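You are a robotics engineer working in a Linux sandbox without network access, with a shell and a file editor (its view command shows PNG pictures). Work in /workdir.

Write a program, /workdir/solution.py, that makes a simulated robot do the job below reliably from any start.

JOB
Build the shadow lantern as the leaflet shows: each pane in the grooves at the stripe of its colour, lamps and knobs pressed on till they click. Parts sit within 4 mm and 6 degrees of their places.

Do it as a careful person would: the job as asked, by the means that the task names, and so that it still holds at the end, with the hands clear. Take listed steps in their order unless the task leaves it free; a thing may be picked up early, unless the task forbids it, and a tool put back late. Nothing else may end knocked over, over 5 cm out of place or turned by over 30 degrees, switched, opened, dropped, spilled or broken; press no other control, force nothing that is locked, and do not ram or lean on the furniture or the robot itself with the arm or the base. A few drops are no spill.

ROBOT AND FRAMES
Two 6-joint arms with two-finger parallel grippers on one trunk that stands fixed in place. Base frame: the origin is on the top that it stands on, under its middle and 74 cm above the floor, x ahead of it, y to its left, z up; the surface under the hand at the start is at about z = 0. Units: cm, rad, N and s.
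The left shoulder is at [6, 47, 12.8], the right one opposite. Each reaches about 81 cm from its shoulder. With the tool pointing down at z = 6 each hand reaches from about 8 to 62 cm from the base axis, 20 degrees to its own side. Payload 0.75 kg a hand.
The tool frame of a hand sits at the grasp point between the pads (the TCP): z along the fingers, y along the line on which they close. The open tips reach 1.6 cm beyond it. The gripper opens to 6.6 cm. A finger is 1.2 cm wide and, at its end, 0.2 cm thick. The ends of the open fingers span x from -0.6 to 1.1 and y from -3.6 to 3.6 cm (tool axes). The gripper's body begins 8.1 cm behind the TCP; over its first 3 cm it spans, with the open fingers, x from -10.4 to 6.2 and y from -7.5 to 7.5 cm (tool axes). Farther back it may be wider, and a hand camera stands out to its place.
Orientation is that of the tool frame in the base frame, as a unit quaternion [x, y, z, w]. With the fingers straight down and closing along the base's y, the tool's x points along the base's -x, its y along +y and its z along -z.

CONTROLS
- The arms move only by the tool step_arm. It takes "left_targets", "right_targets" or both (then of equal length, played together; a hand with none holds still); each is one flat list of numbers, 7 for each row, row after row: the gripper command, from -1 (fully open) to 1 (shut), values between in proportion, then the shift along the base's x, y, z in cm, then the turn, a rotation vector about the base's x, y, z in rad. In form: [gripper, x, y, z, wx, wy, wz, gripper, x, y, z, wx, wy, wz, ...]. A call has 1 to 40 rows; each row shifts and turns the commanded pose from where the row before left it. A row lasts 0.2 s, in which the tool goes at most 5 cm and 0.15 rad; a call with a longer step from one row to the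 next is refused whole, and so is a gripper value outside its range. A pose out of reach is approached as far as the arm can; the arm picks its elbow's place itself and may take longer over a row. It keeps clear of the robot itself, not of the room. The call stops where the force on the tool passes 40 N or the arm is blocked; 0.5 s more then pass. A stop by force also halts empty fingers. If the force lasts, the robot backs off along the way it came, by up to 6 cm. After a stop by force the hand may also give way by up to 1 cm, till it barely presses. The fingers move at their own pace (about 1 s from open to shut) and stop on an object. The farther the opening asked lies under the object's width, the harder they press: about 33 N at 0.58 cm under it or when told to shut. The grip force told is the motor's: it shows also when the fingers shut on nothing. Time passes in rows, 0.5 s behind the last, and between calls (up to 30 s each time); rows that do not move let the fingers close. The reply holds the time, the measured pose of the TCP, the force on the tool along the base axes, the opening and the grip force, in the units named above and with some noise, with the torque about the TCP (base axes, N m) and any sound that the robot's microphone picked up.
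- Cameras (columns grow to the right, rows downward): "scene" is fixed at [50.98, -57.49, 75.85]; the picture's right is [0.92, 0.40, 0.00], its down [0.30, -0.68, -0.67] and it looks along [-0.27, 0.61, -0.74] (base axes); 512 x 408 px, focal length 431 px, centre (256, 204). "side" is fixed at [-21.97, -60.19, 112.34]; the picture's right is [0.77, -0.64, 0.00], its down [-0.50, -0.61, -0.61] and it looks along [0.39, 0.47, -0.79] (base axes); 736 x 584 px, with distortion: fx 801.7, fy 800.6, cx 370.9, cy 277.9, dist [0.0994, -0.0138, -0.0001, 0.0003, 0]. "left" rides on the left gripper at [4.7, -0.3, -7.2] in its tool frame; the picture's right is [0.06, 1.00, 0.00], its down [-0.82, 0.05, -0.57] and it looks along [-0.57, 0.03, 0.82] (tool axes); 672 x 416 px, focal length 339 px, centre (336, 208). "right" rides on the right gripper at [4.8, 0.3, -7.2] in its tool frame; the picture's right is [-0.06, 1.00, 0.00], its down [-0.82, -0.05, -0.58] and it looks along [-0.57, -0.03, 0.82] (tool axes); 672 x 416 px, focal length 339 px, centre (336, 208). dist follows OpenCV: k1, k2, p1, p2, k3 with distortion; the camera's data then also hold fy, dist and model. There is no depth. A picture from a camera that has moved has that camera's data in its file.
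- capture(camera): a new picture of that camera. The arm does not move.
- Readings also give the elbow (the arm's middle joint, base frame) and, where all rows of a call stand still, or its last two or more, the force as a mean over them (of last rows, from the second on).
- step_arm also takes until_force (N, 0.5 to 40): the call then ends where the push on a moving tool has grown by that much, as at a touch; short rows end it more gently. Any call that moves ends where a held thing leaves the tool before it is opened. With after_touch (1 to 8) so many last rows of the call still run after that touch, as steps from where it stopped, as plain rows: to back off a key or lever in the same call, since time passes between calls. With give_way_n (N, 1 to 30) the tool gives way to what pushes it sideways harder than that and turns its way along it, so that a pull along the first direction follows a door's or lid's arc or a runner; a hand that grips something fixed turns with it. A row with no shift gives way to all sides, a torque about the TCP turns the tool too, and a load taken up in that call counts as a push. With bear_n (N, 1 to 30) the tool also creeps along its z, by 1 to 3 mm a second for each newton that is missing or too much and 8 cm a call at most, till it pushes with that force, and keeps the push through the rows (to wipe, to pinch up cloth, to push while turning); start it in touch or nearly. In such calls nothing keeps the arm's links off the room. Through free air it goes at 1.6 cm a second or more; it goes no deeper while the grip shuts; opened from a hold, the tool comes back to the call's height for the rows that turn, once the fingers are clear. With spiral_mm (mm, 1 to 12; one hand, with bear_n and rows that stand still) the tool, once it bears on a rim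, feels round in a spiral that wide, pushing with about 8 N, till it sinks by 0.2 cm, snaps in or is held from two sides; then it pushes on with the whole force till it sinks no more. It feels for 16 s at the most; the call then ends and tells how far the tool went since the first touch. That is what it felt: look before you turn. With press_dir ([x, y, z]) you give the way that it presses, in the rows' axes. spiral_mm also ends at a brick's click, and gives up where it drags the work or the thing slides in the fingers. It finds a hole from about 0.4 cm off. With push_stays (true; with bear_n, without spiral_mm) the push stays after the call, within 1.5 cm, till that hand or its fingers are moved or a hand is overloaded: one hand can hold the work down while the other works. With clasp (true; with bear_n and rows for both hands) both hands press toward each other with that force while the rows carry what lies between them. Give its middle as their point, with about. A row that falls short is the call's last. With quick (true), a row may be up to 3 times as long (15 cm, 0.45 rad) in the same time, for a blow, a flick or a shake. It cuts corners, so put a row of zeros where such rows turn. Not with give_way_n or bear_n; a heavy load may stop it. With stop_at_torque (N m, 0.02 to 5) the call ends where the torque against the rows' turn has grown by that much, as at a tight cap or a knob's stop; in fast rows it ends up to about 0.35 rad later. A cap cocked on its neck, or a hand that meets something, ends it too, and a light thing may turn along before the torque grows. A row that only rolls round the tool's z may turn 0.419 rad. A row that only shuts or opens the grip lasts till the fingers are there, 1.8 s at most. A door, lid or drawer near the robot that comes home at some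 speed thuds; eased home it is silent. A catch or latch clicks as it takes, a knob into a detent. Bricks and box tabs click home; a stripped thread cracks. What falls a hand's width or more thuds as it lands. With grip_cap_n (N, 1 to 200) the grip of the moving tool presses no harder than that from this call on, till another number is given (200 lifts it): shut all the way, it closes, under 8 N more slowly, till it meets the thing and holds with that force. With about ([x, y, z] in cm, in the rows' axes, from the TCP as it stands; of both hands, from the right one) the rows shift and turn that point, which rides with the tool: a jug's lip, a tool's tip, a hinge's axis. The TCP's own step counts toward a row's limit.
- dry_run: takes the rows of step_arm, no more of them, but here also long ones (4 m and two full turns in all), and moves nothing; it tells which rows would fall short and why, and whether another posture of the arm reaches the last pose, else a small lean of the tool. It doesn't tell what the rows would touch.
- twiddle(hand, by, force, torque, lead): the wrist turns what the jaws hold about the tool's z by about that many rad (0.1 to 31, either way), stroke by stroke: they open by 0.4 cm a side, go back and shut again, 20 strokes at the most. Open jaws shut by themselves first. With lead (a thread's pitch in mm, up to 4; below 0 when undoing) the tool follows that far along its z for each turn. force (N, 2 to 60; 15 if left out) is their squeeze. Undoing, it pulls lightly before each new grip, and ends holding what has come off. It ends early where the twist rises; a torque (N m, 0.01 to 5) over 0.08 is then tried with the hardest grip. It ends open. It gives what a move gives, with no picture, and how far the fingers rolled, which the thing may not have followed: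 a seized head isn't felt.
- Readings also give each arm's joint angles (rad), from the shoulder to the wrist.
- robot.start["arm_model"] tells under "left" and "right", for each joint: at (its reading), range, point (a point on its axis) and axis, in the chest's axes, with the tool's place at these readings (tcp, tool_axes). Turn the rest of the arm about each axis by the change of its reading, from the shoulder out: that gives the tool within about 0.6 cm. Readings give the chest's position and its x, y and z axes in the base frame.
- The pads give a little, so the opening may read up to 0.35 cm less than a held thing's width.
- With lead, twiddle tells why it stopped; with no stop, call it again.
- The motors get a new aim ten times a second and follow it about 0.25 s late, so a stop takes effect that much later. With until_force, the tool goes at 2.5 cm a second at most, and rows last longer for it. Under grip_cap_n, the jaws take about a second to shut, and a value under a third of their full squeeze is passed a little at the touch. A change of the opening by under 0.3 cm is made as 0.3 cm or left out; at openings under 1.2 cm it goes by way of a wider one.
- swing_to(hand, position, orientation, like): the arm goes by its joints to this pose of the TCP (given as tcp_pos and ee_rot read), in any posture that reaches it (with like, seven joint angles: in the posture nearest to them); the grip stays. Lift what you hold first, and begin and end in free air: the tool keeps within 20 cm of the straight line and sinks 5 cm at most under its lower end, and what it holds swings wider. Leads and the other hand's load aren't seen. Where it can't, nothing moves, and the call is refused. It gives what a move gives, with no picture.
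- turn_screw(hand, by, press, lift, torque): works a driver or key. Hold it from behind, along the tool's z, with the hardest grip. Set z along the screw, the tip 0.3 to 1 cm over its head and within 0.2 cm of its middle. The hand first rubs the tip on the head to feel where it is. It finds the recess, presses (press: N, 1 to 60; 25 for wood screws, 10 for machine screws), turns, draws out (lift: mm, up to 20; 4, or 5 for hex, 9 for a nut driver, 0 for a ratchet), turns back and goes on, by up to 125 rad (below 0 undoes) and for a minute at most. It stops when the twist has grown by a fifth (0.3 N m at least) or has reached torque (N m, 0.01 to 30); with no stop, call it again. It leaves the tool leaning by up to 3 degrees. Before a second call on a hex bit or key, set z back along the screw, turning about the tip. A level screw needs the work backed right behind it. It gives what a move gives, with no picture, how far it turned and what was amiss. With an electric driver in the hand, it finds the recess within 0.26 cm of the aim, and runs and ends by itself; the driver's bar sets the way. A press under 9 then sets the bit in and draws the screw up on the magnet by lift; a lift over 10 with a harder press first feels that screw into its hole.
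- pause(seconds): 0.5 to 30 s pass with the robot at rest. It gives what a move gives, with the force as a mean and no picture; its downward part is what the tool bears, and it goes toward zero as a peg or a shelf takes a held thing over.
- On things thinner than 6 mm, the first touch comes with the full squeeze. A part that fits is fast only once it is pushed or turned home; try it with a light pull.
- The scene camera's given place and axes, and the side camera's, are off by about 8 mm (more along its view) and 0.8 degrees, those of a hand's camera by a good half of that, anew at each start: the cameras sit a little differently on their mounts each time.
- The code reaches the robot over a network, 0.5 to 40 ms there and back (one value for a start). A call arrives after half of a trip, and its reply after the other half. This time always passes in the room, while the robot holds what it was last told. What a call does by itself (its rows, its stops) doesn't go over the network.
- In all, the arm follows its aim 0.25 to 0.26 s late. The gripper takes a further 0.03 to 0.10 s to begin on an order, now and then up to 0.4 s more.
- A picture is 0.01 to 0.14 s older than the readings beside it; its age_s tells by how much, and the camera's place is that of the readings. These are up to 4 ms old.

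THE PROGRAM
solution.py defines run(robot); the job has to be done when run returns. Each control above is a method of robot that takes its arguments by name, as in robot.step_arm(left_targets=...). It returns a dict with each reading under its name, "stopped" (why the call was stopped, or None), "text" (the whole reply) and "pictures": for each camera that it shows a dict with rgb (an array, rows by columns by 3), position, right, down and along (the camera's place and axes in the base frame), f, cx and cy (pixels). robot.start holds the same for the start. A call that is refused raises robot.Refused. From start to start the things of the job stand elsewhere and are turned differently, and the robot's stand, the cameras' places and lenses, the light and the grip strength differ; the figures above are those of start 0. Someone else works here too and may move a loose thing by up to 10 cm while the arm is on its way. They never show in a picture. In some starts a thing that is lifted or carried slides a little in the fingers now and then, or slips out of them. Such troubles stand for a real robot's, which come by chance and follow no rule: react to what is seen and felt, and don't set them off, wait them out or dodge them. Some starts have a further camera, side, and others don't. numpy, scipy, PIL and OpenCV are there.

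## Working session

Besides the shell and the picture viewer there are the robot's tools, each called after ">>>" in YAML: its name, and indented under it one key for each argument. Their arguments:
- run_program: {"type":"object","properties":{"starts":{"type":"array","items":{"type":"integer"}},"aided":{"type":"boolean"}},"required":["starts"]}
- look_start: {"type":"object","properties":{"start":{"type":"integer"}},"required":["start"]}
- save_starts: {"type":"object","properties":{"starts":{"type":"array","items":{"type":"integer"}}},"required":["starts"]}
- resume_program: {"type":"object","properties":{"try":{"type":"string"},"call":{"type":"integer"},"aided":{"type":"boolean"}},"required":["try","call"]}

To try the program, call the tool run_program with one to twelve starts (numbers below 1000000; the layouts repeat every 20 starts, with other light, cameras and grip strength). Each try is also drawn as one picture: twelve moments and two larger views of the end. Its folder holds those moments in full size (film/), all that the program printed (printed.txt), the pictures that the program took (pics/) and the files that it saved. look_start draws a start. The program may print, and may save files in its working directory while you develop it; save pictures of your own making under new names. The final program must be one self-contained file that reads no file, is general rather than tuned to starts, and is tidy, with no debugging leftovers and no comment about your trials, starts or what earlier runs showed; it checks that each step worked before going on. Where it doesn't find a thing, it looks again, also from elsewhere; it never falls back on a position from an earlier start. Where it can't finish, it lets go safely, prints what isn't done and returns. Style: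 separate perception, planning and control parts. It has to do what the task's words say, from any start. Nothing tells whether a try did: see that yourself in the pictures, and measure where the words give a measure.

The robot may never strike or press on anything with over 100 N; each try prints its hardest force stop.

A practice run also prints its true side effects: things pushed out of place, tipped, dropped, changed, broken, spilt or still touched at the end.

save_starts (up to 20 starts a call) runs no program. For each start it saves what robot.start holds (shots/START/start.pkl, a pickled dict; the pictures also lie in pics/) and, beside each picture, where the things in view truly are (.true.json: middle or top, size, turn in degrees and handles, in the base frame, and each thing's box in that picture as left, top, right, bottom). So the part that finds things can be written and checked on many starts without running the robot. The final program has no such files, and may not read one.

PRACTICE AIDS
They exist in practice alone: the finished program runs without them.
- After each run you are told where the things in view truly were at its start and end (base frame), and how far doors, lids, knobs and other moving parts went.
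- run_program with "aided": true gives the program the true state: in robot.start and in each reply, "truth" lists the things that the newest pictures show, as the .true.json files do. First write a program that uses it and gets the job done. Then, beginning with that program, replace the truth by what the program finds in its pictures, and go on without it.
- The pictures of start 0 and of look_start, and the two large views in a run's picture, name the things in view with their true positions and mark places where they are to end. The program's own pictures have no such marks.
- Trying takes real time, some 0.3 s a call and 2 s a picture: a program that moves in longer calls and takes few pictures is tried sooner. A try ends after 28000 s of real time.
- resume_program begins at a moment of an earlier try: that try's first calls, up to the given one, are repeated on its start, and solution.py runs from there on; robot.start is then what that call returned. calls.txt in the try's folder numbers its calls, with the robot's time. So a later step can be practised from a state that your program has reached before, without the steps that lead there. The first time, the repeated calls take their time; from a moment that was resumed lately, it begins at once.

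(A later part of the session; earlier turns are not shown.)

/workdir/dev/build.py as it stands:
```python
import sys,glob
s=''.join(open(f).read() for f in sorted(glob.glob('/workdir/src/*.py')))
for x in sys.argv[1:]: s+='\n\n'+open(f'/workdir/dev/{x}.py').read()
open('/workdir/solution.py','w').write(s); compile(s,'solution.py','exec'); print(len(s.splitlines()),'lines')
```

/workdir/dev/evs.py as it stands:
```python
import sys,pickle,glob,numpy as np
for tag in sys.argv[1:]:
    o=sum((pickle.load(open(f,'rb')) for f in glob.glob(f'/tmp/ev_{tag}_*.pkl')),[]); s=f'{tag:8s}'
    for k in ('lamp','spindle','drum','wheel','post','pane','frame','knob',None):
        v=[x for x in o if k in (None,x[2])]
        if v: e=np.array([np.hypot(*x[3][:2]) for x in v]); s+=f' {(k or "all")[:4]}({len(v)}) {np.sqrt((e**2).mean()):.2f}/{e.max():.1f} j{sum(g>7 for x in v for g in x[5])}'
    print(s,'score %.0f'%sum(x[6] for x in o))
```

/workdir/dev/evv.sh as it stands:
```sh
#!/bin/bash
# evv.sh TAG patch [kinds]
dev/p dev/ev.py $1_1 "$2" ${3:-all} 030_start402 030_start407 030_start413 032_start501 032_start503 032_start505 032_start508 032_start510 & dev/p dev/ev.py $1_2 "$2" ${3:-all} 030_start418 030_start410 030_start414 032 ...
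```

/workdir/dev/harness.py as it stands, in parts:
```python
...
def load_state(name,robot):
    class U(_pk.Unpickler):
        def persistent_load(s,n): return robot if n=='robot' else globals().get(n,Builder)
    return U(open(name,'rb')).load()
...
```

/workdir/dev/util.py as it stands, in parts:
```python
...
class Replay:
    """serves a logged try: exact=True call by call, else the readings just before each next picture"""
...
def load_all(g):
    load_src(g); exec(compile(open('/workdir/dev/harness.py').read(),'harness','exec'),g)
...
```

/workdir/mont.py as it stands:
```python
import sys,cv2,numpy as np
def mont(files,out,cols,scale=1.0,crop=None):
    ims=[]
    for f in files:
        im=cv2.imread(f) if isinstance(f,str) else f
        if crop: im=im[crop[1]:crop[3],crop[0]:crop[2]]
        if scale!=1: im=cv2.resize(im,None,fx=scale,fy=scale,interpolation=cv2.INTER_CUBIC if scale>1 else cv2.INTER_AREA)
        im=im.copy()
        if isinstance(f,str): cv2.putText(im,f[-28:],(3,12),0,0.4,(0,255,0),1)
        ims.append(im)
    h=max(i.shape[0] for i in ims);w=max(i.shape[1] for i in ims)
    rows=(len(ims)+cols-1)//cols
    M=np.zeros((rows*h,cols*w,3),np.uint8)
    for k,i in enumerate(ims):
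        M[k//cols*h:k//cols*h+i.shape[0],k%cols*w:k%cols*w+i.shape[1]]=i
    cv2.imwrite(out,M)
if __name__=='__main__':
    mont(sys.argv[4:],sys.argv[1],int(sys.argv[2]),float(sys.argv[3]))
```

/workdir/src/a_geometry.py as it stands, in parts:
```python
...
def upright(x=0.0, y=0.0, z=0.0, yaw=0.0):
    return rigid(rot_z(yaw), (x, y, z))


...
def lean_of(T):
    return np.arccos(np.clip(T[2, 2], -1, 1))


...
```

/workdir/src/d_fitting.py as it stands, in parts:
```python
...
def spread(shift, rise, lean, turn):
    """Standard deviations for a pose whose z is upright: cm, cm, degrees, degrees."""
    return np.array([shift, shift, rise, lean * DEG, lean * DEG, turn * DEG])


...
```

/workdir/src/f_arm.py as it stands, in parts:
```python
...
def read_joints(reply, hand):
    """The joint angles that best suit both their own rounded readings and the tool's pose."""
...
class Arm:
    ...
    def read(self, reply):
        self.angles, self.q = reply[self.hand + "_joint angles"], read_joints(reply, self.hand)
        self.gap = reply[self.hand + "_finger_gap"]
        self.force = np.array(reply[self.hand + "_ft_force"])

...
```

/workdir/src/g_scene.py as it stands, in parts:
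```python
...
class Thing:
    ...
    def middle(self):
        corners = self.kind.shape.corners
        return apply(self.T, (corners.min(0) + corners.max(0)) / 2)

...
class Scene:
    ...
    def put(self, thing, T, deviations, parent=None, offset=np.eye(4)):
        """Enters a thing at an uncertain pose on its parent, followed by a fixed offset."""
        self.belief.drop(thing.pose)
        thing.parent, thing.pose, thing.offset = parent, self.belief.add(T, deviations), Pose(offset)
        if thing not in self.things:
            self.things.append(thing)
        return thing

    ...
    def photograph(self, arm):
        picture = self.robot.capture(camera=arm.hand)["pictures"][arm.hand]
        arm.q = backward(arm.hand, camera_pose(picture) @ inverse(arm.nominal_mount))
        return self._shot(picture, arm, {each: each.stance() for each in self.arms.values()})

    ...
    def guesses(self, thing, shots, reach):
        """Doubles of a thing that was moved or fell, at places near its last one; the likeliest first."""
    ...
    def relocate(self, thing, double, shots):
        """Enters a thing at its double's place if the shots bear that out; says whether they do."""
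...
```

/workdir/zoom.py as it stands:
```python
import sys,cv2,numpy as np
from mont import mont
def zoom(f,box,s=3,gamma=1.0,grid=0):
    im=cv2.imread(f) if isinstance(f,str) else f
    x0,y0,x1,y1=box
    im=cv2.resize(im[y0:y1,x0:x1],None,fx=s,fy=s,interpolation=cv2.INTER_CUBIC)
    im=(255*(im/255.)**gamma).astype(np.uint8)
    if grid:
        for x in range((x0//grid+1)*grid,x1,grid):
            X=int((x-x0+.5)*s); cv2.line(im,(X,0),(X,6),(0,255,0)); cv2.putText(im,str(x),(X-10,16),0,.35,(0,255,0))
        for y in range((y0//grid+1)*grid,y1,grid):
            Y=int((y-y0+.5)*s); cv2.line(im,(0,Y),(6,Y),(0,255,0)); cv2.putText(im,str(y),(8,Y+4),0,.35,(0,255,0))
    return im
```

```bash
cd /workdir; ls /tmp/ev_*_1.pkl | tail -20 | tr '\n' ' '; bash dev/evv.sh tint "" 2>&1 | tail -3; t=$(ls -t /tmp/ev_*_1.pkl | sed -n 2,4p | sed -E 's/.*ev_(.*)_1.pkl/\1/'); dev/p dev/evs.py $t
```

```text
/tmp/ev_a_1.pkl /tmp/ev_new_1.pkl /tmp/ev_old_1.pkl /tmp/ev_w04_1.pkl /tmp/ev_w08_1.pkl /tmp/ev_w15_1.pkl /tmp/ev_w30_1.pkl tint     lamp(16) 1.28/2.3 j0 spin(16) 1.03/2.0 j0 drum(16) 1.04/1.7 j1 whee(16) 1.07/1.5 j4 post(60) 0.99/2.1 j3 pane(59) 0.78/2.5 j7 fram(14) 0.99/1.7 j4 knob(15) 0.81/1.5 j1 all(212) 0.97/2.5 j20 score 0
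old      whee(16) 1.30/3.0 j5 all(16) 1.30/3.0 j5 score 0
new      whee(16) 1.17/2.1 j5 all(16) 1.17/2.1 j5 score 0
w30      lamp(6) 1.24/2.1 j0 spin(6) 1.11/1.9 j0 drum(6) 0.83/1.2 j0 whee(6) 1.34/2.3 j6 post(24) 1.09/2.1 j8 pane(24) 0.73/1.1 j5 fram(6) 1.30/2.4 j2 knob(6) 0.87/1.2 j0 all(84) 1.02/2.4 j21 score 99279
```

```bash
cd /workdir; cat > dev/t9.py <<'EOF'
# t9.py RUN STATE first last kind x y [hand]: guesses and relocation from logged shots
from util import *; load_all(globals())
import time,io,contextlib
run,state,a,b,name,x,y=sys.argv[1:8]; r=Replay(run); job,plan=load_state(f'runs/{run}/s{state}.pkl',r); sc=job.scene
th=min((t for t in sc.things if t.kind.name==name and not t.mounted),key=lambda t:np.linalg.norm(t.middle[:2]-(float(x),float(y))))
print('entered',th.middle); sc.put(th,upright(float(x),float(y),th.kind.rest),spread(.1,.1,1,1)); shots=[]
for i in range(int(a),int(b)):
    _,nm,kw,rep=r.log[i]
    if nm!='capture':
        for arm in sc.arms.values(): arm.read(rep)
    else: r.k=i; shots.append(sc.photograph(sc.arms[kw['camera']]))
t=time.time()
with contextlib.redirect_stdout(io.StringIO()): g=sc.guesses(th,shots,12)
print(len(shots),'shots',[(d.middle.round(1),round(np.degrees(lean_of(d.T)))) for d in g],round(time.time()-t))
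for d in g: sc.relocate(th,d,shots)
print('true',[(t['centre'],t['tilt']) for t in r.log[int(b)-1][3]['truth'] if name.split()[-1] in t['name']],len(sc.belief.poses))
EOF
ls runs/033_start604/s*.pkl | tr '\n' ' ' | sed 's/runs.033_start604.//g'; dev/p - <<'EOF'
import pickle
for run,a,b in (('604',700,732),('609',877,920)):
    st,log=pickle.load(open(f'/workdir/runs/033_start{run}/log.pkl','rb')); print([(n,kw['camera'][0]) for n,nm,kw,r in log if nm=='capture' and a<=n<=b])
EOF
```

```text
s114.pkl s140.pkl s155.pkl s178.pkl s218.pkl s232.pkl s253.pkl s270.pkl s287.pkl s381.pkl s396.pkl s415.pkl s439.pkl s462.pkl s475.pkl s490.pkl s504.pkl s527.pkl s55.pkl s554.pkl s573.pkl s600.pkl s618.pkl s643.pkl s662.pkl s688.pkl s72.pkl s749.pkl s774.pkl s794.pkl s889.pkl s986.pkl [(708, 'r'), (711, 'l'), (713, 'l'), (715, 'l'), (717, 'l'), (719, 'l'), (721, 'l'), (723, 'l'), (725, 'l'), (727, 'l'), (729, 'l')]
[(877, 'l'), (884, 'r'), (887, 'l'), (889, 'l'), (891, 'l'), (893, 'l'), (895, 'l'), (897, 'l'), (899, 'l'), (901, 'l'), (903, 'l'), (906, 'r'), (909, 'l'), (911, 'l'), (913, 'l'), (915, 'l'), (917, 'l')]
```

```bash
cd /workdir; dev/p dev/t9.py 033_start604 688 717 729 "top frame" 24 12 | cut -c1-200 & ls runs/033_start609/s8*.pkl; dev/p dev/t9.py 033_start609 867 893 903 knob 23.6 28.8 | cut -c1-200;  dev/p dev/t9.py 033_start609 867 907 917 knob 23.6 28.8 | cut -c1-200; wait
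```

```text
runs/033_start609/s803.pkl
runs/033_start609/s81.pkl
runs/033_start609/s819.pkl
runs/033_start609/s835.pkl
runs/033_start609/s851.pkl
runs/033_start609/s867.pkl
entered [24.853 13.211  1.597]
6 shots [(array([29.2, 15.7,  1.8]), 7)] 4
    relocate top frame [   0.92 1201.  ] [29.778 16.228  1.994] 8
true [([29.8, 16.2, 1.9], 7)] 50
entered [23.812 21.464  1.606]
5 shots [(array([23.8, 21.5,  1.6]), 1), (array([24.4, 21.2,  1. ]), 94)] 5
    relocate knob [  0.92 115.  ] [23.784 21.5    1.675] 2
    relocate knob [  0.78 113.  ] [24.359 21.201  1.047] 95
true [([30.0, -0.8, 15.5], 0)] 50
entered [23.812 21.464  1.606]
5 shots [(array([23.7, 21.5,  1.6]), 2), (array([24. , 20.8,  1. ]), 93)] 5
    relocate knob [  0.86 118.  ] [23.74  21.385  1.478] 3
    relocate knob [  0.65 116.  ] [23.969 20.707  0.995] 94
true [([30.0, -0.8, 15.5], 0)] 50
```

```bash
cd /workdir; python3 dev/build.py harness x_exp; rm -rf runs/029_*/pics
```

```text
2380 lines
```

>>> run_program:
  starts: [700,701,702,703,704,705,706,707,708,709]

```text
start 700: the program ran to its end; ended at 1396 s after 687 calls; force stops 0; side effects: none; picture: runs/034_start700/film.png
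truly, at the start (base frame, cm): lantern base middle [31.1, -4.4, 1.9], turned 171.0 degrees; bamboo spindle middle [37.0, -34.5, 7.2], turned -90.0 degrees; picture drum middle [28.0, -34.5, 3.9], turned -90.0 degrees; vane wheel middle [19.0, -33.5, 1.7], turned -90.0 degrees; lantern post middle [39.5, 25.0, 8.2], turned -90.0 degrees; lantern post middle [39.5, 20.0, 8.2], turned -90.0 degrees; lantern post middle [39.5, 15.0, 8.2], turned -90.0 degrees; lantern post middle [39.5, 10.0, 8.2], turned -90.0 degrees; red lantern pane middle [24.9, -23.0, 6.1], turned -90.0 degrees; yellow lantern pane middle [29.9, -23.0, 6.1], turned -90.0 degrees; red lantern pane middle [34.9, -23.0, 6.1], turned -90.0 degrees; yellow lantern pane middle [39.9, -23.0, 6.1], turned -90.0 degrees; lantern top frame middle [24.5, 12.8, 1.6], turned -90.0 degrees; little lamp middle [18.0, -19.0, 1.8], turned -90.0 degrees; little lamp middle [18.0, -23.5, 1.8], turned -90.0 degrees; gold knob middle [18.5, 26.0, 1.7], turned -90.0 degrees
truly, at the end (base frame, cm): lantern base middle [31.1, -4.4, 1.9], turned 171.0 degrees; bamboo spindle middle [31.1, -4.4, 7.1], turned -34.0 degrees; picture drum middle [31.1, -4.4, 8.5], turned -55.0 degrees; vane wheel middle [31.1, -4.4, 12.5], turned -99.0 degrees; lantern post middle [27.1, 1.2, 8.1], turned 171.0 degrees; lantern post middle [36.8, -0.4, 8.1], turned -99.0 degrees; lantern post middle [25.5, -8.5, 8.1], turned -99.0 degrees; lantern post middle [35.2, -10.0, 8.1], turned 171.0 degrees; red lantern pane middle [32.0, 0.4, 7.8], turned 171.0 degrees; yellow lantern pane middle [35.9, -5.2, 7.8], turned -99.0 degrees; red lantern pane middle [30.3, -9.2, 7.8], turned 171.0 degrees; yellow lantern pane middle [26.2, -3.7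, 7.8], turned -99.0 degrees; lantern top frame middle [31.1, -4.4, 13.8], turned -99.0 degrees; little lamp middle [29.4, -4.1, 4.2], turned -79.0 degrees; little lamp middle [32.8, -4.7, 4.2], turned -59.0 degrees; gold knob middle [27.1, 1.1, 15.5], turned -99.0 degrees
time 2634.669200658798

start 701: the program ran to its end; ended at 1456 s after 749 calls; force stops 0; side effects: none; picture: runs/034_start701/film.png
truly, at the start (base frame, cm): lantern base middle [19.8, -4.7, 1.9], turned -4.0 degrees; bamboo spindle middle [37.0, -34.5, 7.2], turned -90.0 degrees; picture drum middle [28.0, -34.5, 3.9], turned -90.0 degrees; vane wheel middle [19.0, -33.5, 1.7], turned -90.0 degrees; lantern post middle [39.5, 25.0, 8.2], turned -90.0 degrees; lantern post middle [39.5, 20.0, 8.2], turned -90.0 degrees; lantern post middle [39.5, 15.0, 8.2], turned -90.0 degrees; lantern post middle [39.5, 10.0, 8.2], turned -90.0 degrees; red lantern pane middle [24.9, -23.0, 6.1], turned -90.0 degrees; yellow lantern pane middle [29.9, -23.0, 6.1], turned -90.0 degrees; red lantern pane middle [34.9, -23.0, 6.1], turned -90.0 degrees; yellow lantern pane middle [39.9, -23.0, 6.1], turned -90.0 degrees; lantern top frame middle [24.5, 12.8, 1.6], turned -90.0 degrees; little lamp middle [18.0, -19.0, 1.8], turned -90.0 degrees; little lamp middle [18.0, -23.5, 1.8], turned -90.0 degrees; gold knob middle [18.5, 26.0, 1.7], turned -90.0 degrees
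truly, at the end (base frame, cm): lantern base middle [19.8, -4.8, 1.9], turned -4.0 degrees; bamboo spindle middle [19.8, -4.8, 7.1], turned -31.0 degrees; picture drum middle [19.8, -4.7, 8.5], turned -33.0 degrees; vane wheel middle [19.8, -4.8, 12.5], turned -92.0 degrees; lantern post middle [24.4, -10.0, 8.1], turned 177.0 degrees; lantern post middle [15.3, 0.4, 8.1], turned 176.0 degrees; lantern post middle [25.0, -0.2, 8.1], turned -94.0 degrees; lantern post middle [14.6, -9.4, 8.1], turned -94.0 degrees; red lantern pane middle [20.1, 0.1, 7.8], turned 177.0 degrees; yellow lantern pane middle [24.7, -5.1, 7.8], turned -93.0 degrees; red lantern pane middle [19.6, -9.7, 7.8], turned 177.0 degrees; yellow lantern pane middle [14.9, -4.5, 7.8], turned -93.0 degrees; lantern top frame middle [19.8, -4.8, 13.8], turned -93.0 degrees; little lamp middle [18.1, -4.7, 4.2], turned -73.0 degrees; little lamp middle [21.6, -4.9, 4.2], turned -53.0 degrees; gold knob middle [15.3, 0.3, 15.5], turned -113.0 degrees
time 2759.2922983169556

start 702: the program ran to its end; ended at 1361 s after 689 calls; force stops 0; side effects: none; picture: runs/034_start702/film.png
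truly, at the start (base frame, cm): lantern base middle [25.2, -3.9, 1.9], turned -95.0 degrees; bamboo spindle middle [37.0, -34.5, 7.2], turned -90.0 degrees; picture drum middle [28.0, -34.5, 3.9], turned -90.0 degrees; vane wheel middle [19.0, -33.5, 1.7], turned -90.0 degrees; lantern post middle [39.5, 25.0, 8.2], turned -90.0 degrees; lantern post middle [39.5, 20.0, 8.2], turned -90.0 degrees; lantern post middle [39.5, 15.0, 8.2], turned -90.0 degrees; lantern post middle [39.5, 10.0, 8.2], turned -90.0 degrees; red lantern pane middle [24.9, -23.0, 6.1], turned -90.0 degrees; yellow lantern pane middle [29.9, -23.0, 6.1], turned -90.0 degrees; red lantern pane middle [34.9, -23.0, 6.1], turned -90.0 degrees; yellow lantern pane middle [39.9, -23.0, 6.1], turned -90.0 degrees; lantern top frame middle [24.5, 12.8, 1.6], turned -90.0 degrees; little lamp middle [18.0, -19.0, 1.8], turned -90.0 degrees; little lamp middle [18.0, -23.5, 1.8], turned -90.0 degrees; gold knob middle [18.5, 26.0, 1.7], turned -90.0 degrees
truly, at the end (base frame, cm): lantern base middle [25.2, -3.9, 1.9], turned -95.0 degrees; bamboo spindle middle [25.2, -3.9, 7.1], turned -41.0 degrees; picture drum middle [25.2, -3.9, 8.5], turned -39.0 degrees; vane wheel middle [25.2, -3.9, 12.5], turned -6.0 degrees; lantern post middle [29.7, -9.2, 8.1], turned 175.0 degrees; lantern post middle [20.8, 1.3, 8.1], turned 175.0 degrees; lantern post middle [30.5, 0.6, 8.1], turned -95.0 degrees; lantern post middle [19.9, -8.4, 8.1], turned -95.0 degrees; red lantern pane middle [30.1, -4.4, 7.8], turned -95.0 degrees; yellow lantern pane middle [25.7, 1.0, 7.8], turned 175.0 degrees; red lantern pane middle [20.4, -3.6, 7.8], turned -95.0 degrees; yellow lantern pane middle [24.9, -8.8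, 7.8], turned 175.0 degrees; lantern top frame middle [25.3, -3.9, 13.8], turned -5.0 degrees; little lamp middle [25.4, -2.2, 4.2], turned -45.0 degrees; little lamp middle [25.1, -5.6, 4.2], turned -45.0 degrees; gold knob middle [19.9, -8.4, 15.5], turned -105.0 degrees
time 2616.1530709266663

start 703: the program ran to its end; ended at 1381 s after 719 calls; force stops 0; side effects: none; picture: runs/034_start703/film.png
truly, at the start (base frame, cm): lantern base middle [36.1, -0.7, 1.9], turned 0.0 degrees; bamboo spindle middle [41.7, -31.2, 7.2], turned -91.0 degrees; picture drum middle [32.7, -31.1, 3.9], turned -91.0 degrees; vane wheel middle [23.7, -30.0, 1.7], turned -91.0 degrees; lantern post middle [44.5, 30.0, 8.2], turned -90.0 degrees; lantern post middle [44.5, 25.0, 8.2], turned -90.0 degrees; lantern post middle [44.5, 20.0, 8.2], turned -90.0 degrees; lantern post middle [44.5, 15.0, 8.2], turned -90.0 degrees; red lantern pane middle [29.8, -19.6, 6.1], turned -91.0 degrees; yellow lantern pane middle [34.8, -19.6, 6.1], turned -91.0 degrees; red lantern pane middle [39.8, -19.7, 6.1], turned -91.0 degrees; yellow lantern pane middle [44.8, -19.7, 6.1], turned -91.0 degrees; lantern top frame middle [29.5, 17.8, 1.6], turned -90.0 degrees; little lamp middle [22.9, -15.5, 1.8], turned -91.0 degrees; little lamp middle [22.9, -20.0, 1.8], turned -91.0 degrees; gold knob middle [23.5, 31.0, 1.7], turned -90.0 degrees
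truly, at the end (base frame, cm): lantern base middle [36.1, -0.7, 1.9], turned 0.0 degrees; bamboo spindle middle [36.1, -0.8, 7.1], turned -46.0 degrees; picture drum middle [36.1, -0.8, 8.5], turned -71.0 degrees; vane wheel middle [36.1, -0.8, 12.5], turned -91.0 degrees; lantern post middle [41.0, -5.7, 8.1], turned 180.0 degrees; lantern post middle [31.2, -5.6, 8.1], turned 180.0 degrees; lantern post middle [41.0, 4.1, 8.1], turned 180.0 degrees; lantern post middle [31.2, 4.2, 8.1], turned 180.0 degrees; red lantern pane middle [36.1, 4.1, 7.8], turned 0.0 degrees; yellow lantern pane middle [31.2, -0.8, 7.8], turned -90.0 degrees; red lantern pane middle [36.1, -5.6, 7.8], turned 180.0 degrees; yellow lantern pane middle [41.0, -0.8, 7.8], turned -90.0 degrees; lantern top frame middle [36.1, -0.8, 13.8], turned 0.0 degrees; little lamp middle [37.8, -0.7, 4.2], turned -50.0 degrees; little lamp middle [34.3, -0.7, 4.2], turned -70.0 degrees; gold knob middle [31.2, -5.6, 15.5], turned -131.0 degrees
time 2605.361449956894

start 704: the program ran to its end; ended at 1347 s after 668 calls; force stops 0; side effects: none; picture: runs/034_start704/film.png
truly, at the start (base frame, cm): lantern base middle [19.1, -6.3, 1.9], turned -92.0 degrees; bamboo spindle middle [37.0, -34.5, 7.2], turned -90.0 degrees; picture drum middle [28.0, -34.5, 3.9], turned -90.0 degrees; vane wheel middle [19.0, -33.5, 1.7], turned -90.0 degrees; lantern post middle [39.5, 25.0, 8.2], turned -90.0 degrees; lantern post middle [39.5, 20.0, 8.2], turned -90.0 degrees; lantern post middle [39.5, 15.0, 8.2], turned -90.0 degrees; lantern post middle [39.5, 10.0, 8.2], turned -90.0 degrees; red lantern pane middle [24.9, -23.0, 6.1], turned -90.0 degrees; yellow lantern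 pane middle [29.9, -23.0, 6.1], turned -90.0 degrees; red lantern pane middle [34.9, -23.0, 6.1], turned -90.0 degrees; yellow lantern pane middle [39.9, -23.0, 6.1], turned -90.0 degrees; lantern top frame middle [24.5, 12.8, 1.6], turned -90.0 degrees; little lamp middle [18.0, -19.0, 1.8], turned -90.0 degrees; little lamp middle [18.0, -23.5, 1.8], turned -90.0 degrees; gold knob middle [18.5, 26.0, 1.7], turned -90.0 degrees
truly, at the end (base frame, cm): lantern base middle [19.1, -6.3, 1.9], turned -92.0 degrees; bamboo spindle middle [19.1, -6.3, 7.1], turned -40.0 degrees; picture drum middle [19.2, -6.3, 8.5], turned -61.0 degrees; vane wheel middle [19.2, -6.4, 12.5], turned -102.0 degrees; lantern post middle [23.8, -11.4, 8.1], turned 178.0 degrees; lantern post middle [14.4, -1.3, 8.1], turned 178.0 degrees; lantern post middle [24.2, -1.6, 8.1], turned -92.0 degrees; lantern post middle [14.1, -11.1, 8.1], turned -92.0 degrees; red lantern pane middle [24.1, -6.6, 7.8], turned -93.0 degrees; yellow lantern pane middle [19.3, -1.4, 7.8], turned 178.0 degrees; red lantern pane middle [14.2, -6.3, 7.8], turned -92.0 degrees; yellow lantern pane middle [19.0, -11.3, 7.8], turned 178.0 degrees; lantern top frame middle [19.1, -6.3, 13.8], turned -2.0 degrees; little lamp middle [19.2, -4.6, 4.2], turned -42.0 degrees; gold knob middle [24.2, -1.6, 15.5], turned -102.0 degrees; gold knob middle [23.8, -11.4, 15.5], turned -143.0 degrees
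time 2529.851470708847

start 705: the program ran to its end; ended at 1532 s after 761 calls; force stops 0; side effects: none; picture: runs/034_start705/film.png
truly, at the start (base frame, cm): lantern base middle [20.4, -4.9, 1.9], turned -89.0 degrees; bamboo spindle middle [37.1, -34.8, 7.2], turned -89.0 degrees; picture drum middle [28.1, -35.0, 3.9], turned -89.0 degrees; vane wheel middle [19.1, -34.1, 1.7], turned -89.0 degrees; lantern post middle [39.5, 25.0, 8.2], turned -90.0 degrees; lantern post middle [39.5, 20.0, 8.2], turned -90.0 degrees; lantern post middle [39.5, 15.0, 8.2], turned -90.0 degrees; lantern post middle [39.5, 10.0, 8.2], turned -90.0 degrees; red lantern pane middle [24.8, -23.5, 6.1], turned -89.0 degrees; yellow lantern pane middle [29.8, -23.4, 6.1], turned -89.0 degrees; red lantern pane middle [34.8, -23.3, 6.1], turned -89.0 degrees; yellow lantern pane middle [39.8, -23.2, 6.1], turned -89.0 degrees; lantern top frame middle [24.5, 12.8, 1.6], turned -90.0 degrees; little lamp middle [17.8, -19.7, 1.8], turned -89.0 degrees; little lamp middle [17.9, -24.2, 1.8], turned -89.0 degrees; gold knob middle [18.5, 26.0, 1.7], turned -90.0 degrees
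truly, at the end (base frame, cm): lantern base middle [20.4, -4.9, 1.9], turned -89.0 degrees; bamboo spindle middle [20.4, -4.9, 7.1], turned -36.0 degrees; picture drum middle [20.4, -4.9, 8.5], turned -58.0 degrees; vane wheel middle [20.4, -4.9, 12.5], turned 3.0 degrees; lantern post middle [25.4, -9.7, 8.1], turned -179.0 degrees; lantern post middle [15.4, 0.0, 8.1], turned -179.0 degrees; lantern post middle [25.2, 0.2, 8.1], turned -89.0 degrees; lantern post middle [15.6, -9.9, 8.1], turned -88.0 degrees; red lantern pane middle [25.3, -4.7, 7.8], turned -89.0 degrees; yellow lantern pane middle [20.2, 0.0, 7.8], turned -179.0 degrees; red lantern pane middle [15.5, -5.0, 7.8], turned -88.0 degrees; yellow lantern pane middle [20.5, -9.8, 7.8], turned -178.0 degrees; lantern top frame middle [20.4, -4.9, 13.8], turned -89.0 degrees; little lamp middle [20.4, -3.1, 4.2], turned -38.0 degrees; little lamp middle [20.4, -6.6, 4.2], turned -37.0 degrees; gold knob middle [25.2, 0.2, 15.5], turned -98.0 degrees
time 2820.221001148224

start 706: the program ran to its end; ended at 1389 s after 705 calls; force stops 0; side effects: none; picture: runs/034_start706/film.png
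truly, at the start (base frame, cm): lantern base middle [30.9, -5.6, 1.9], turned -178.0 degrees; bamboo spindle middle [42.0, -34.5, 7.2], turned -90.0 degrees; picture drum middle [33.0, -34.5, 3.9], turned -90.0 degrees; vane wheel middle [24.0, -33.5, 1.7], turned -90.0 degrees; lantern post middle [44.5, 25.0, 8.2], turned -90.0 degrees; lantern post middle [44.5, 20.0, 8.2], turned -90.0 degrees; lantern post middle [44.5, 15.0, 8.2], turned -90.0 degrees; lantern post middle [44.5, 10.0, 8.2], turned -90.0 degrees; red lantern pane middle [29.9, -23.0, 6.1], turned -90.0 degrees; yellow lantern pane middle [34.9, -23.0, 6.1], turned -90.0 degrees; red lantern pane middle [39.9, -23.0, 6.1], turned -90.0 degrees; yellow lantern pane middle [44.9, -23.0, 6.1], turned -90.0 degrees; lantern top frame middle [29.5, 12.8, 1.6], turned -90.0 degrees; little lamp middle [23.0, -19.0, 1.8], turned -90.0 degrees; little lamp middle [23.0, -23.5, 1.8], turned -90.0 degrees; gold knob middle [23.5, 26.0, 1.7], turned -90.0 degrees
truly, at the end (base frame, cm): lantern base middle [30.9, -5.6, 1.9], turned -178.0 degrees; bamboo spindle middle [30.9, -5.6, 7.1], turned -47.0 degrees; picture drum middle [30.9, -5.6, 8.5], turned -48.0 degrees; vane wheel middle [31.0, -5.6, 12.5], turned -88.0 degrees; lantern post middle [36.0, -10.4, 8.1], turned -178.0 degrees; lantern post middle [35.6, -0.5, 8.1], turned -178.0 degrees; lantern post middle [26.2, -10.7, 8.1], turned -88.0 degrees; lantern post middle [25.9, -0.9, 8.1], turned -178.0 degrees; red lantern pane middle [30.8, -0.7, 7.8], turned -178.0 degrees; yellow lantern pane middle [35.8, -5.5, 7.8], turned -88.0 degrees; red lantern pane middle [31.1, -10.5, 7.8], turned -178.0 degrees; yellow lantern pane middle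 [26.0, -5.9, 7.8], turned -88.0 degrees; lantern top frame middle [30.9, -5.6, 13.8], turned 2.0 degrees; little lamp middle [29.2, -5.7, 4.2], turned -67.0 degrees; gold knob middle [35.6, -0.5, 15.5], turned -89.0 degrees; gold knob middle [26.2, -10.7, 15.5], turned -67.0 degrees
time 2562.933781862259

start 707: the program ran to its end; ended at 1407 s after 728 calls; force stops 0; side effects: none; picture: runs/034_start707/film.png
truly, at the start (base frame, cm): lantern base middle [25.9, -4.1, 1.9], turned -85.0 degrees; bamboo spindle middle [37.0, -34.5, 7.2], turned -90.0 degrees; picture drum middle [28.0, -34.5, 3.9], turned -90.0 degrees; vane wheel middle [19.0, -33.5, 1.7], turned -90.0 degrees; lantern post middle [39.5, 25.0, 8.2], turned -90.0 degrees; lantern post middle [39.5, 20.0, 8.2], turned -90.0 degrees; lantern post middle [39.5, 15.0, 8.2], turned -90.0 degrees; lantern post middle [39.5, 10.0, 8.2], turned -90.0 degrees; red lantern pane middle [24.9, -23.0, 6.1], turned -90.0 degrees; yellow lantern pane middle [29.9, -23.0, 6.1], turned -90.0 degrees; red lantern pane middle [34.9, -23.0, 6.1], turned -90.0 degrees; yellow lantern pane middle [39.9, -23.0, 6.1], turned -90.0 degrees; lantern top frame middle [24.5, 12.8, 1.6], turned -90.0 degrees; little lamp middle [18.0, -19.0, 1.8], turned -90.0 degrees; little lamp middle [18.0, -23.5, 1.8], turned -90.0 degrees; gold knob middle [18.5, 26.0, 1.7], turned -90.0 degrees
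truly, at the end (base frame, cm): lantern base middle [25.9, -4.1, 1.9], turned -85.0 degrees; bamboo spindle middle [25.9, -4.1, 7.1], turned -53.0 degrees; picture drum middle [25.9, -4.1, 8.5], turned -55.0 degrees; vane wheel middle [26.0, -4.1, 12.5], turned 5.0 degrees; lantern post middle [31.2, -8.6, 8.1], turned -175.0 degrees; lantern post middle [20.6, 0.3, 8.1], turned -175.0 degrees; lantern post middle [30.4, 1.2, 8.1], turned -85.0 degrees; lantern post middle [21.5, -9.4, 8.1], turned -85.0 degrees; red lantern pane middle [30.8, -3.7, 7.8], turned -85.0 degrees; yellow lantern pane middle [25.5, 0.8, 7.8], turned -175.0 degrees; red lantern pane middle [21.1, -4.6, 7.8], turned -85.0 degrees; yellow lantern pane middle [26.4, -9.0, 7.8], turned -175.0 degrees; lantern top frame middle [25.9, -4.1, 13.8], turned -85.0 degrees; little lamp middle [26.1, -5.9, 4.2], turned -34.0 degrees; little lamp middle [25.8, -2.4, 4.2], turned -33.0 degrees; gold knob middle [20.6, 0.3, 15.5], turned -95.0 degrees
time 2691.820162296295

start 708: the program ran to its end; ended at 1364 s after 689 calls; force stops 0; side effects: none; picture: runs/034_start708/film.png
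truly, at the start (base frame, cm): lantern base middle [30.6, 0.2, 1.9], turned -8.0 degrees; bamboo spindle middle [42.0, -29.5, 7.2], turned -90.0 degrees; picture drum middle [33.0, -29.5, 3.9], turned -90.0 degrees; vane wheel middle [24.0, -28.5, 1.7], turned -90.0 degrees; lantern post middle [44.5, 30.0, 8.2], turned -90.0 degrees; lantern post middle [44.5, 25.0, 8.2], turned -90.0 degrees; lantern post middle [44.5, 20.0, 8.2], turned -90.0 degrees; lantern post middle [44.5, 15.0, 8.2], turned -90.0 degrees; red lantern pane middle [29.9, -18.0, 6.1], turned -90.0 degrees; yellow lantern pane middle [34.9, -18.0, 6.1], turned -90.0 degrees; red lantern pane middle [39.9, -18.0, 6.1], turned -90.0 degrees; yellow lantern pane middle [44.9, -18.0, 6.1], turned -90.0 degrees; lantern top frame middle [29.5, 17.8, 1.6], turned -90.0 degrees; little lamp middle [23.0, -14.0, 1.8], turned -90.0 degrees; little lamp middle [23.0, -18.5, 1.8], turned -90.0 degrees; gold knob middle [23.5, 31.0, 1.7], turned -90.0 degrees
truly, at the end (base frame, cm): lantern base middle [30.6, 0.2, 1.9], turned -8.0 degrees; bamboo spindle middle [30.6, 0.2, 7.1], turned -55.0 degrees; picture drum middle [30.7, 0.2, 8.5], turned -77.0 degrees; vane wheel middle [30.6, 0.2, 12.5], turned -37.0 degrees; lantern post middle [34.8, -5.4, 8.1], turned 172.0 degrees; lantern post middle [26.4, 5.7, 8.1], turned 172.0 degrees; lantern post middle [36.2, 4.4, 8.1], turned -98.0 degrees; lantern post middle [25.1, -4.0, 8.1], turned -98.0 degrees; red lantern pane middle [31.3, 5.1, 7.8], turned -8.0 degrees; yellow lantern pane middle [35.5, -0.5, 7.8], turned -98.0 degrees; red lantern pane middle [30.0, -4.6, 7.8], turned 172.0 degrees; yellow lantern pane middle [25.8, 0.8, 7.8],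 turned -98.0 degrees; lantern top frame middle [30.7, 0.1, 13.8], turned -98.0 degrees; little lamp middle [28.9, 0.4, 4.2], turned -77.0 degrees; little lamp middle [32.4, 0.0, 4.2], turned -57.0 degrees; gold knob middle [34.8, -5.4, 15.5], turned -78.0 degrees
time 2501.634735584259

start 709: the program ran to its end; ended at 1403 s after 691 calls; force stops 0; side effects: none; picture: runs/034_start709/film.png
truly, at the start (base frame, cm): lantern base middle [24.5, -5.0, 1.9], turned -8.0 degrees; bamboo spindle middle [42.0, -34.5, 7.2], turned -90.0 degrees; picture drum middle [33.0, -34.5, 3.9], turned -90.0 degrees; vane wheel middle [24.0, -33.5, 1.7], turned -90.0 degrees; lantern post middle [44.5, 25.0, 8.2], turned -90.0 degrees; lantern post middle [44.5, 20.0, 8.2], turned -90.0 degrees; lantern post middle [44.5, 15.0, 8.2], turned -90.0 degrees; lantern post middle [44.5, 10.0, 8.2], turned -90.0 degrees; red lantern pane middle [29.9, -23.0, 6.1], turned -90.0 degrees; yellow lantern pane middle [34.9, -23.0, 6.1], turned -90.0 degrees; red lantern pane middle [39.9, -23.0, 6.1], turned -90.0 degrees; yellow lantern pane middle [44.9, -23.0, 6.1], turned -90.0 degrees; lantern top frame middle [29.5, 12.8, 1.6], turned -90.0 degrees; little lamp middle [23.0, -19.0, 1.8], turned -90.0 degrees; little lamp middle [23.0, -23.5, 1.8], turned -90.0 degrees; gold knob middle [23.5, 26.0, 1.7], turned -90.0 degrees
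truly, at the end (base frame, cm): lantern base middle [24.5, -4.9, 1.9], turned -8.0 degrees; bamboo spindle middle [24.6, -4.9, 7.1], turned -34.0 degrees; picture drum middle [24.6, -5.0, 8.5], turned -35.0 degrees; vane wheel middle [24.6, -4.9, 12.5], turned 2.0 degrees; lantern post middle [28.7, -10.5, 8.1], turned 172.0 degrees; lantern post middle [19.0, -9.1, 8.1], turned 172.0 degrees; lantern post middle [30.1, -0.7, 8.1], turned -98.0 degrees; lantern post middle [20.3, 0.6, 8.1], turned 172.0 degrees; red lantern pane middle [25.2, 0.0, 7.8], turned 172.0 degrees; yellow lantern pane middle [29.4, -5.6, 7.8], turned -98.0 degrees; red lantern pane middle [23.8, -9.8, 7.8], turned 172.0 degrees; yellow lantern pane middle [19.7, -4.2, 7.8], turned -98.0 degrees; lantern top frame middle [24.5, -4.9, 13.8], turned -98.0 degrees; little lamp middle [22.8, -4.7, 4.2], turned -77.0 degrees; little lamp middle [26.3, -5.2, 4.2], turned -58.0 degrees; gold knob middle [30.1, -0.7, 15.5], turned -116.0 degrees
time 2545.7232398986816
```

```bash
cd /workdir; cat > dev/s2.py <<'EOF'
import sys,re,glob,collections
for f in sorted(glob.glob(f'/workdir/runs/{sys.argv[1]}*/out.txt')):
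    t=open(f).read(); blks=re.split(r'\n(?=[a-z ]+ (?:left|right) tilt \d+ cost)',t)[1:]
    pk=' '.join(b.split(' tilt')[0].split()[-2][:2]+str(b.count('peck '))+''.join('/%s'%m for m in re.findall(r'push (\d+)',b)[-1:]) for b in blks)
    print(f.split('/')[-2][4:],'BUILT' if 'lantern is built' in t else 'FAILED',pk,'jumps',t.count('jump!'),'regain',t.count('regain'))
    for m in re.findall(r'!! .*|Traceback.*|text .*(?:thud|left the).*',t): print('     ',m[:150])
EOF
dev/p dev/s2.py 034
```

```text
start700 BUILT la1/30 la1/10 sp1 dr2 wh1 po1 po1 po2 po1 pa1 pa1 pa1 pa1 fr1 kn1/15 kn1/30 kn2/30 kn1/20 jumps 1 regain 0
start701 BUILT la4/20 la1/20 sp1 dr2 wh1 po2 po2 po1 po5 pa1 pa1 pa1 pa1 fr1 kn1/25 kn1/30 kn1/25 kn1/20 jumps 2 regain 0
start702 BUILT la1/20 la3/30 sp3 dr1 wh1 po1 po1 po1 po1 pa1 pa1 pa1 pa1 fr1 kn1/20 kn1/25 kn1/25 kn1/20 jumps 1 regain 0
start703 BUILT la1/25 la1/25 sp3 dr2 wh1 po1 po1 po2 po1 pa1 pa1 pa1 pa1 fr1 kn1/25 kn1/20 kn1/30 kn1/30 jumps 2 regain 0
start704 BUILT la1/15 la1/25 sp1 dr1 wh1 po1 po1 po1 po1 pa1 pa1 pa1 pa1 fr1 kn1/20 kn1/15 kn1/30 kn1/25 jumps 2 regain 0
start705 BUILT la1/30 la1/35 sp1 dr1 wh1 wh1 po2 po1 po1 po2 pa1 pa1 pa1 pa1 fr1 kn1/25 kn1/35 kn1/20 kn1/15 jumps 0 regain 1
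      !! the vane wheel has slid in the fingers call 194
start706 BUILT la1/25 la1/20 sp1 dr1 wh1 po1 po1 po2 po2 pa1 pa1 pa1 pa1 fr1 kn1/15 kn1/20 kn1/20 kn1/25 jumps 2 regain 0
      !! the yellow pane does not sit right call 477
start707 BUILT la1/25 la3/30 sp2 dr1 wh3 po1 po1 po1 po1 pa1 pa1 pa1 pa1 fr1 kn1/20 kn5/20 kn1/35 kn1/20 jumps 0 regain 0
      !! the right arm was stopped (None) call 598
start708 BUILT la2/15 la1/25 sp1 dr1 wh2 po2 po1 po2 po2 pa1 pa1 pa1 pa1 fr1 kn1/25 kn1/30 kn1/15 kn1/20 jumps 0 regain 0
start709 BUILT la1/30 la1/15 sp1 dr1 wh1 po1 po1 po1 po1 pa1 pa1 pa1 pa1 fr1 kn1/20 kn1/20 kn1/25 kn1/20 jumps 2 regain 0
```

View /workdir/runs/034_start704/film.png

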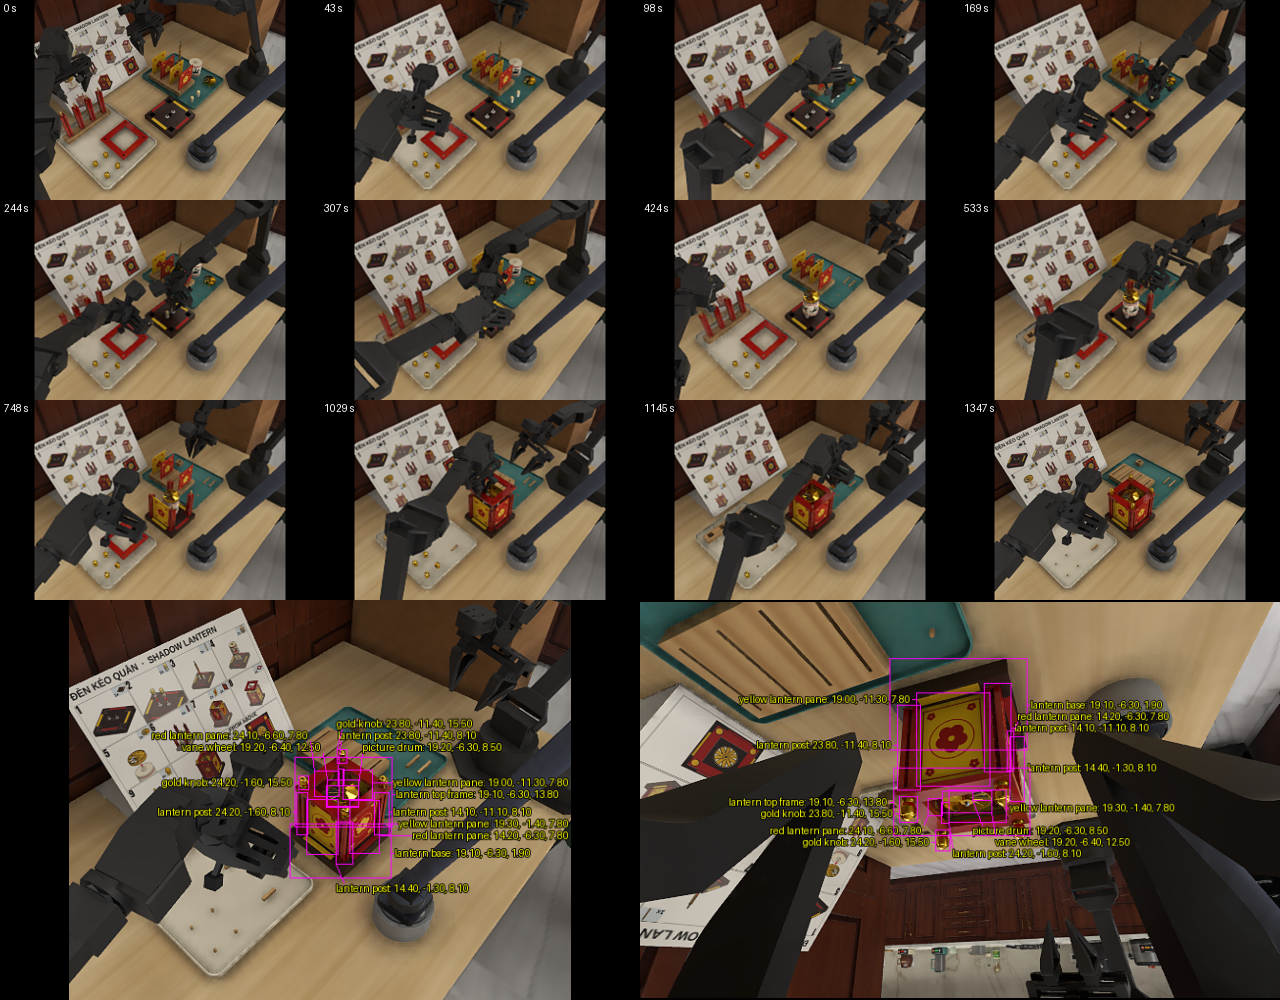

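```bash
cd /workdir; grep -B6 -A6 "call 598" runs/034_start707/out.txt | sed -E 's/ +/ /g; s/ jump [0-9-]+\/[0-9]+//g' | cut -c1-210; echo; grep -B4 -A5 "sit right call 477" runs/034_start706/out.txt | sed -E 's/ +/ /g; s/ jump [0-9-]+\/[0-9]+//g' | cut -c1-260; echo;  grep -B14 -A3 "call 194" runs/034_start705/out.txt | sed -E 's/ +/ /g; s/ jump [0-9-]+\/[0-9]+//g; s/( hover \[[^]]*\])+//' | cut -c1-190; dev/p - <<'EOF'
from util import *; load_all(globals())
st,log=pickle.load(open('runs/034_start707/log.pkl','rb'))
for n in (596,597,598):
    r=log[n-1][3]
    if 'left_tcp_pos' in r: print(n,log[n-1][1],[(r[h+'_tcp_pos'],read_joints(r,h),r[h+'_elbow']) for h in ('left','right')])
EOF
```

```text
 spot right base [[0.98, 138.0], [0.8, 5.0], [0.0, 0.0], [1.0, 29.0], [1.0, 59.0], [1.0, 4.0], [0.0, 0.0], [0.84, 31.0], [0.0, 0.0], [0.0, 0.0], [0.85, 150.0], [0.56, 9.0], [0.56, 83.0], [0.99, 67.0], [0.74, 15
 look left [[0.97, 30.0], [0.0, 0.0], [0.82, 17.0]] doubt 0.188 grip [ 0.032 0.008 0.019 -0.001 -0.004 0. ] off [-2. -2.1 12.9 11.7 -3.6 7.7]
 look left [[0.93, 30.0], [0.0, 0.0], [1.0, 5.0]] doubt 0.175 grip [ 0.03 0.008 0.025 -0.002 -0.006 0.001] off [-0.6 -0.2 2.4 12.1 7.8 -0.2]
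 look right [[0.76, 25.0], [0.72, 16.0], [0.8, 115.0]] doubt 0.059 grip [ 0.03 0.009 0.025 -0.002 -0.007 0.001] off [-0.4 -0.4 4.4 8.4 1.2 1.7]
 text ["right hand out of reach, approached as far as the arm can: row 12 (row 12: the arm can't take that pose from this posture; short by 0.3 cm and 0.0 rad)"]
Setback: the right arm was stopped (None).
!! the right arm was stopped (None) call 598
 spot right base [[1.0, 153.0], [0.0, 0.0], [0.94, 18.0], [0.0, 0.0], [1.0, 110.0], [1.0, 7.0], [0.0, 0.0], [0.83, 76.0], [0.0, 0.0], [0.0, 0.0], [0.99, 89.0], [0.6, 20.0], [1.0, 20.0], [0.97, 56.0], [0.85, 236
 look left [[0.84, 31.0]] doubt 0.680 grip [ 0.108 0.012 -0.12 -0.001 -0.017 0. ] off [ -44.5 285. 83.3 -171.6 -68.9 -49.1]
 spot right base [[0.98, 136.0], [0.6, 5.0], [0.0, 0.0], [1.0, 30.0], [1.0, 59.0], [1.0, 4.0], [0.0, 0.0], [0.91, 33.0], [0.0, 0.0], [0.0, 0.0], [0.83, 150.0], [0.78, 9.0], [0.63, 84.0], [0.97, 67.0], [0.75, 15
 look left [[0.94, 33.0], [0.0, 0.0], [0.93, 14.0]] doubt 0.248 grip [ 0.09 0.006 -0.084 -0.002 -0.024 0.001] off [-3.1 -0.6 12. 6.7 6.6 2.3]
 look left [[0.91, 33.0], [0.0, 0.0], [0.5, 10.0]] doubt 0.247 grip [ 0.083 0.006 -0.07 -0.002 -0.025 0.001] off [-1.2 -1.5 6.7 6.9 1.9 -3.9]
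 look right [[0.42, 17.0], [1.0, 122.0], [0.83, 152.0]] doubt 0.247 grip [ 0.083 0.006 -0.07 -0.002 -0.025 0.001] off [-1.5 -1.3 6.5 8.2 -0.1 -1.9]

 sink 10.92 [ -0.4 -0.5 -109.7 -4.7 1.4 3.8] F -0.5
 jump! 21/12 spot left right yellow pane [[0.98, 60.0], [0.68, 29.0], [1.0, 126.0], [0.79, 87.0], [0.69, 16.0], [0.96, 164.0], [0.74, 233.0], [0.0, 0.0], [0.0, 0.0], [0.81, 160.0], [0.96, 95.0], [0.83, 9.0], [0.9, 124.0]] [25.352 -5.93 7.276]
 confirm [ 0.79 87. ] [-0.37 -0.244 -0.39 -0.022 0.037 0.018]
Setback: the yellow pane does not sit right.
!! the yellow pane does not sit right call 477
 spot right base [[1.0, 162.0], [0.98, 48.0], [0.93, 86.0], [0.0, 19.0], [0.71, 7.0], [0.95, 153.0], [0.8, 121.0], [0.0, 0.0], [0.0, 0.0], [0.61, 72.0], [0.95, 140.0], [0.87, 47.0], [0.94, 149.0]] [30.455 -5.568 1.838]
 spot right yellow pane [[1.0, 189.0], [0.78, 55.0], [1.0, 19.0], [1.0, 18.0], [0.67, 6.0], [0.93, 119.0], [0.72, 88.0], [0.0, 0.0], [0.0, 0.0], [0.6, 76.0], [0.91, 138.0], [0.81, 23.0], [0.97, 171.0]] [25.382 -5.807 7.333]
 jump! 19/13 spot right yellow pane [[0.99, 154.0], [0.8, 50.0], [0.78, 51.0], [0.88, 102.0], [1.0, 5.0], [0.86, 37.0], [0.76, 93.0], [0.0, 0.0], [0.0, 0.0], [0.84, 107.0], [0.93, 154.0], [0.8, 36.0], [0.85, 10.0]] [25.489 -5.719 7.646]
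 spot left right yellow pane [[0.98, 264.0], [0.99, 107.0], [0.87, 65.0], [0.81, 90.0], [0.75, 8.0], [0.96, 52.0], [0.82, 118.0], [0.0, 0.0], [0.0, 0.0], [0.69, 259.0], [0.77, 237.0], [0.92, 117.0], [0.92, 192.0]] [25.586 -5.644 7.602]
 confirm [ 0.81 90. ] [-0.028 0.005 -0.107 -0.003 -0.003 -0.003]

 spot right vane wheel [[0.84, 144.0]] [ 19.493 -34.259 1.606]
 grasp error [-0.091 -0.003 0.01 0.003 -0.002 0.003] gap 5.56 error [-0.09 0.028 -0.05 -0. -0.003 0.002]
 spot left base [[0.94, 240.0], [1.0, 6.0], [0.93, 113.0], [0.0, 0.0], [0.86, 9.0]] [20.802 -4.994 2.054]
 look right [[0.97, 142.0], [1.0, 135.0], [0.0, 0.0]] doubt 0.252 grip [ 0.075 -0.001 0.125 -0.012 0.018 0. ] off [ -0.4 -3.8 22.2 -20. 15.9 -2.8]
 look right [[0.95, 143.0], [1.0, 139.0], [0.0, 0.0]] doubt 0.106 grip [ 0.076 -0.001 0.125 -0.015 0.02 0. ] off [-0.1 0.7 10.7 -1.8 -0.2 6.4]
 look left [[0.9, 92.0], [0.9, 60.0], [1.0, 9.0]] doubt 0.071 grip [ 0.076 -0.001 0.124 -0.013 0.019 0. ] off [-0.5 1. 10.8 0.4 -2.5 5.5]
 look left [[0.78, 81.0], [0.72, 34.0], [0.71, 7.0]] doubt 0.054 grip [ 0.076 -0.001 0.123 -0.013 0.019 0. ] off [-0.7 0.6 10.9 3. -4.3 5.8]
 == over call 188 clock 434.8 true [] mine [20.792 -4.908 15.068] base [] [20.807 -4.912 0.076] drag [ 1. 13. 11. 1. 6. 2.]
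 peck 0 [-0. -0.]
 sink 0.22 [ 0. 0.6 -1.3 3.2 -0.8 -2.6] F 3.6
 sink 0.43 [-0.3 0.1 -5.6 0.4 -0.2 2. ] F -1.2
 regain [ 0.85 162. ] [ 0. 0. 0. -0. -0.4 0. ]
 look left right [[0.55, 220.0]] doubt 0.087 grip [ 0.1 -0.012 0.086 -0.012 -0.42 0.003] off [ 0.3 2.3 -4.3 442.3 13.1 0.9]
Setback: the vane wheel has slid in the fingers.
!! the vane wheel has slid in the fingers call 194
 spot left base [[1.0, 444.0], [1.0, 13.0], [0.94, 202.0], [0.0, 0.0], [1.0, 4.0]] [20.775 -4.924 2.058]
 look right [[0.97, 121.0]] doubt 0.702 grip [ 0.203 -0.011 -0.068 -0.01 -0.371 0.003] off [ -81.2 -240.2 107.9 870.1 -128.5 -351. ]
 vane wheel [ 20.1 -34.1] [ 0.91 466. ]
596 step_arm [([21.64, -8.66, 18.08], array([-1.291,  0.618,  0.84 , -0.017,  1.39 , -0.18 ]), [12.13, 25.59, 33.8]), ([17.24, -18.55, 21.3], array([ 1.187, -0.669,  2.428,  0.024,  0.529, -0.098]), [0.81, -59.92, 40.01])]
598 step_arm [([21.65, -8.69, 18.16], array([-1.291,  0.617,  0.839, -0.017,  1.39 , -0.18 ]), [12.11, 25.72, 33.8]), ([12.47, -33.41, 39.86], array([ 0.588, -0.997,  1.856,  0.396,  1.562, -0.447]), [-12.29, -59.21, 34.09])]
```

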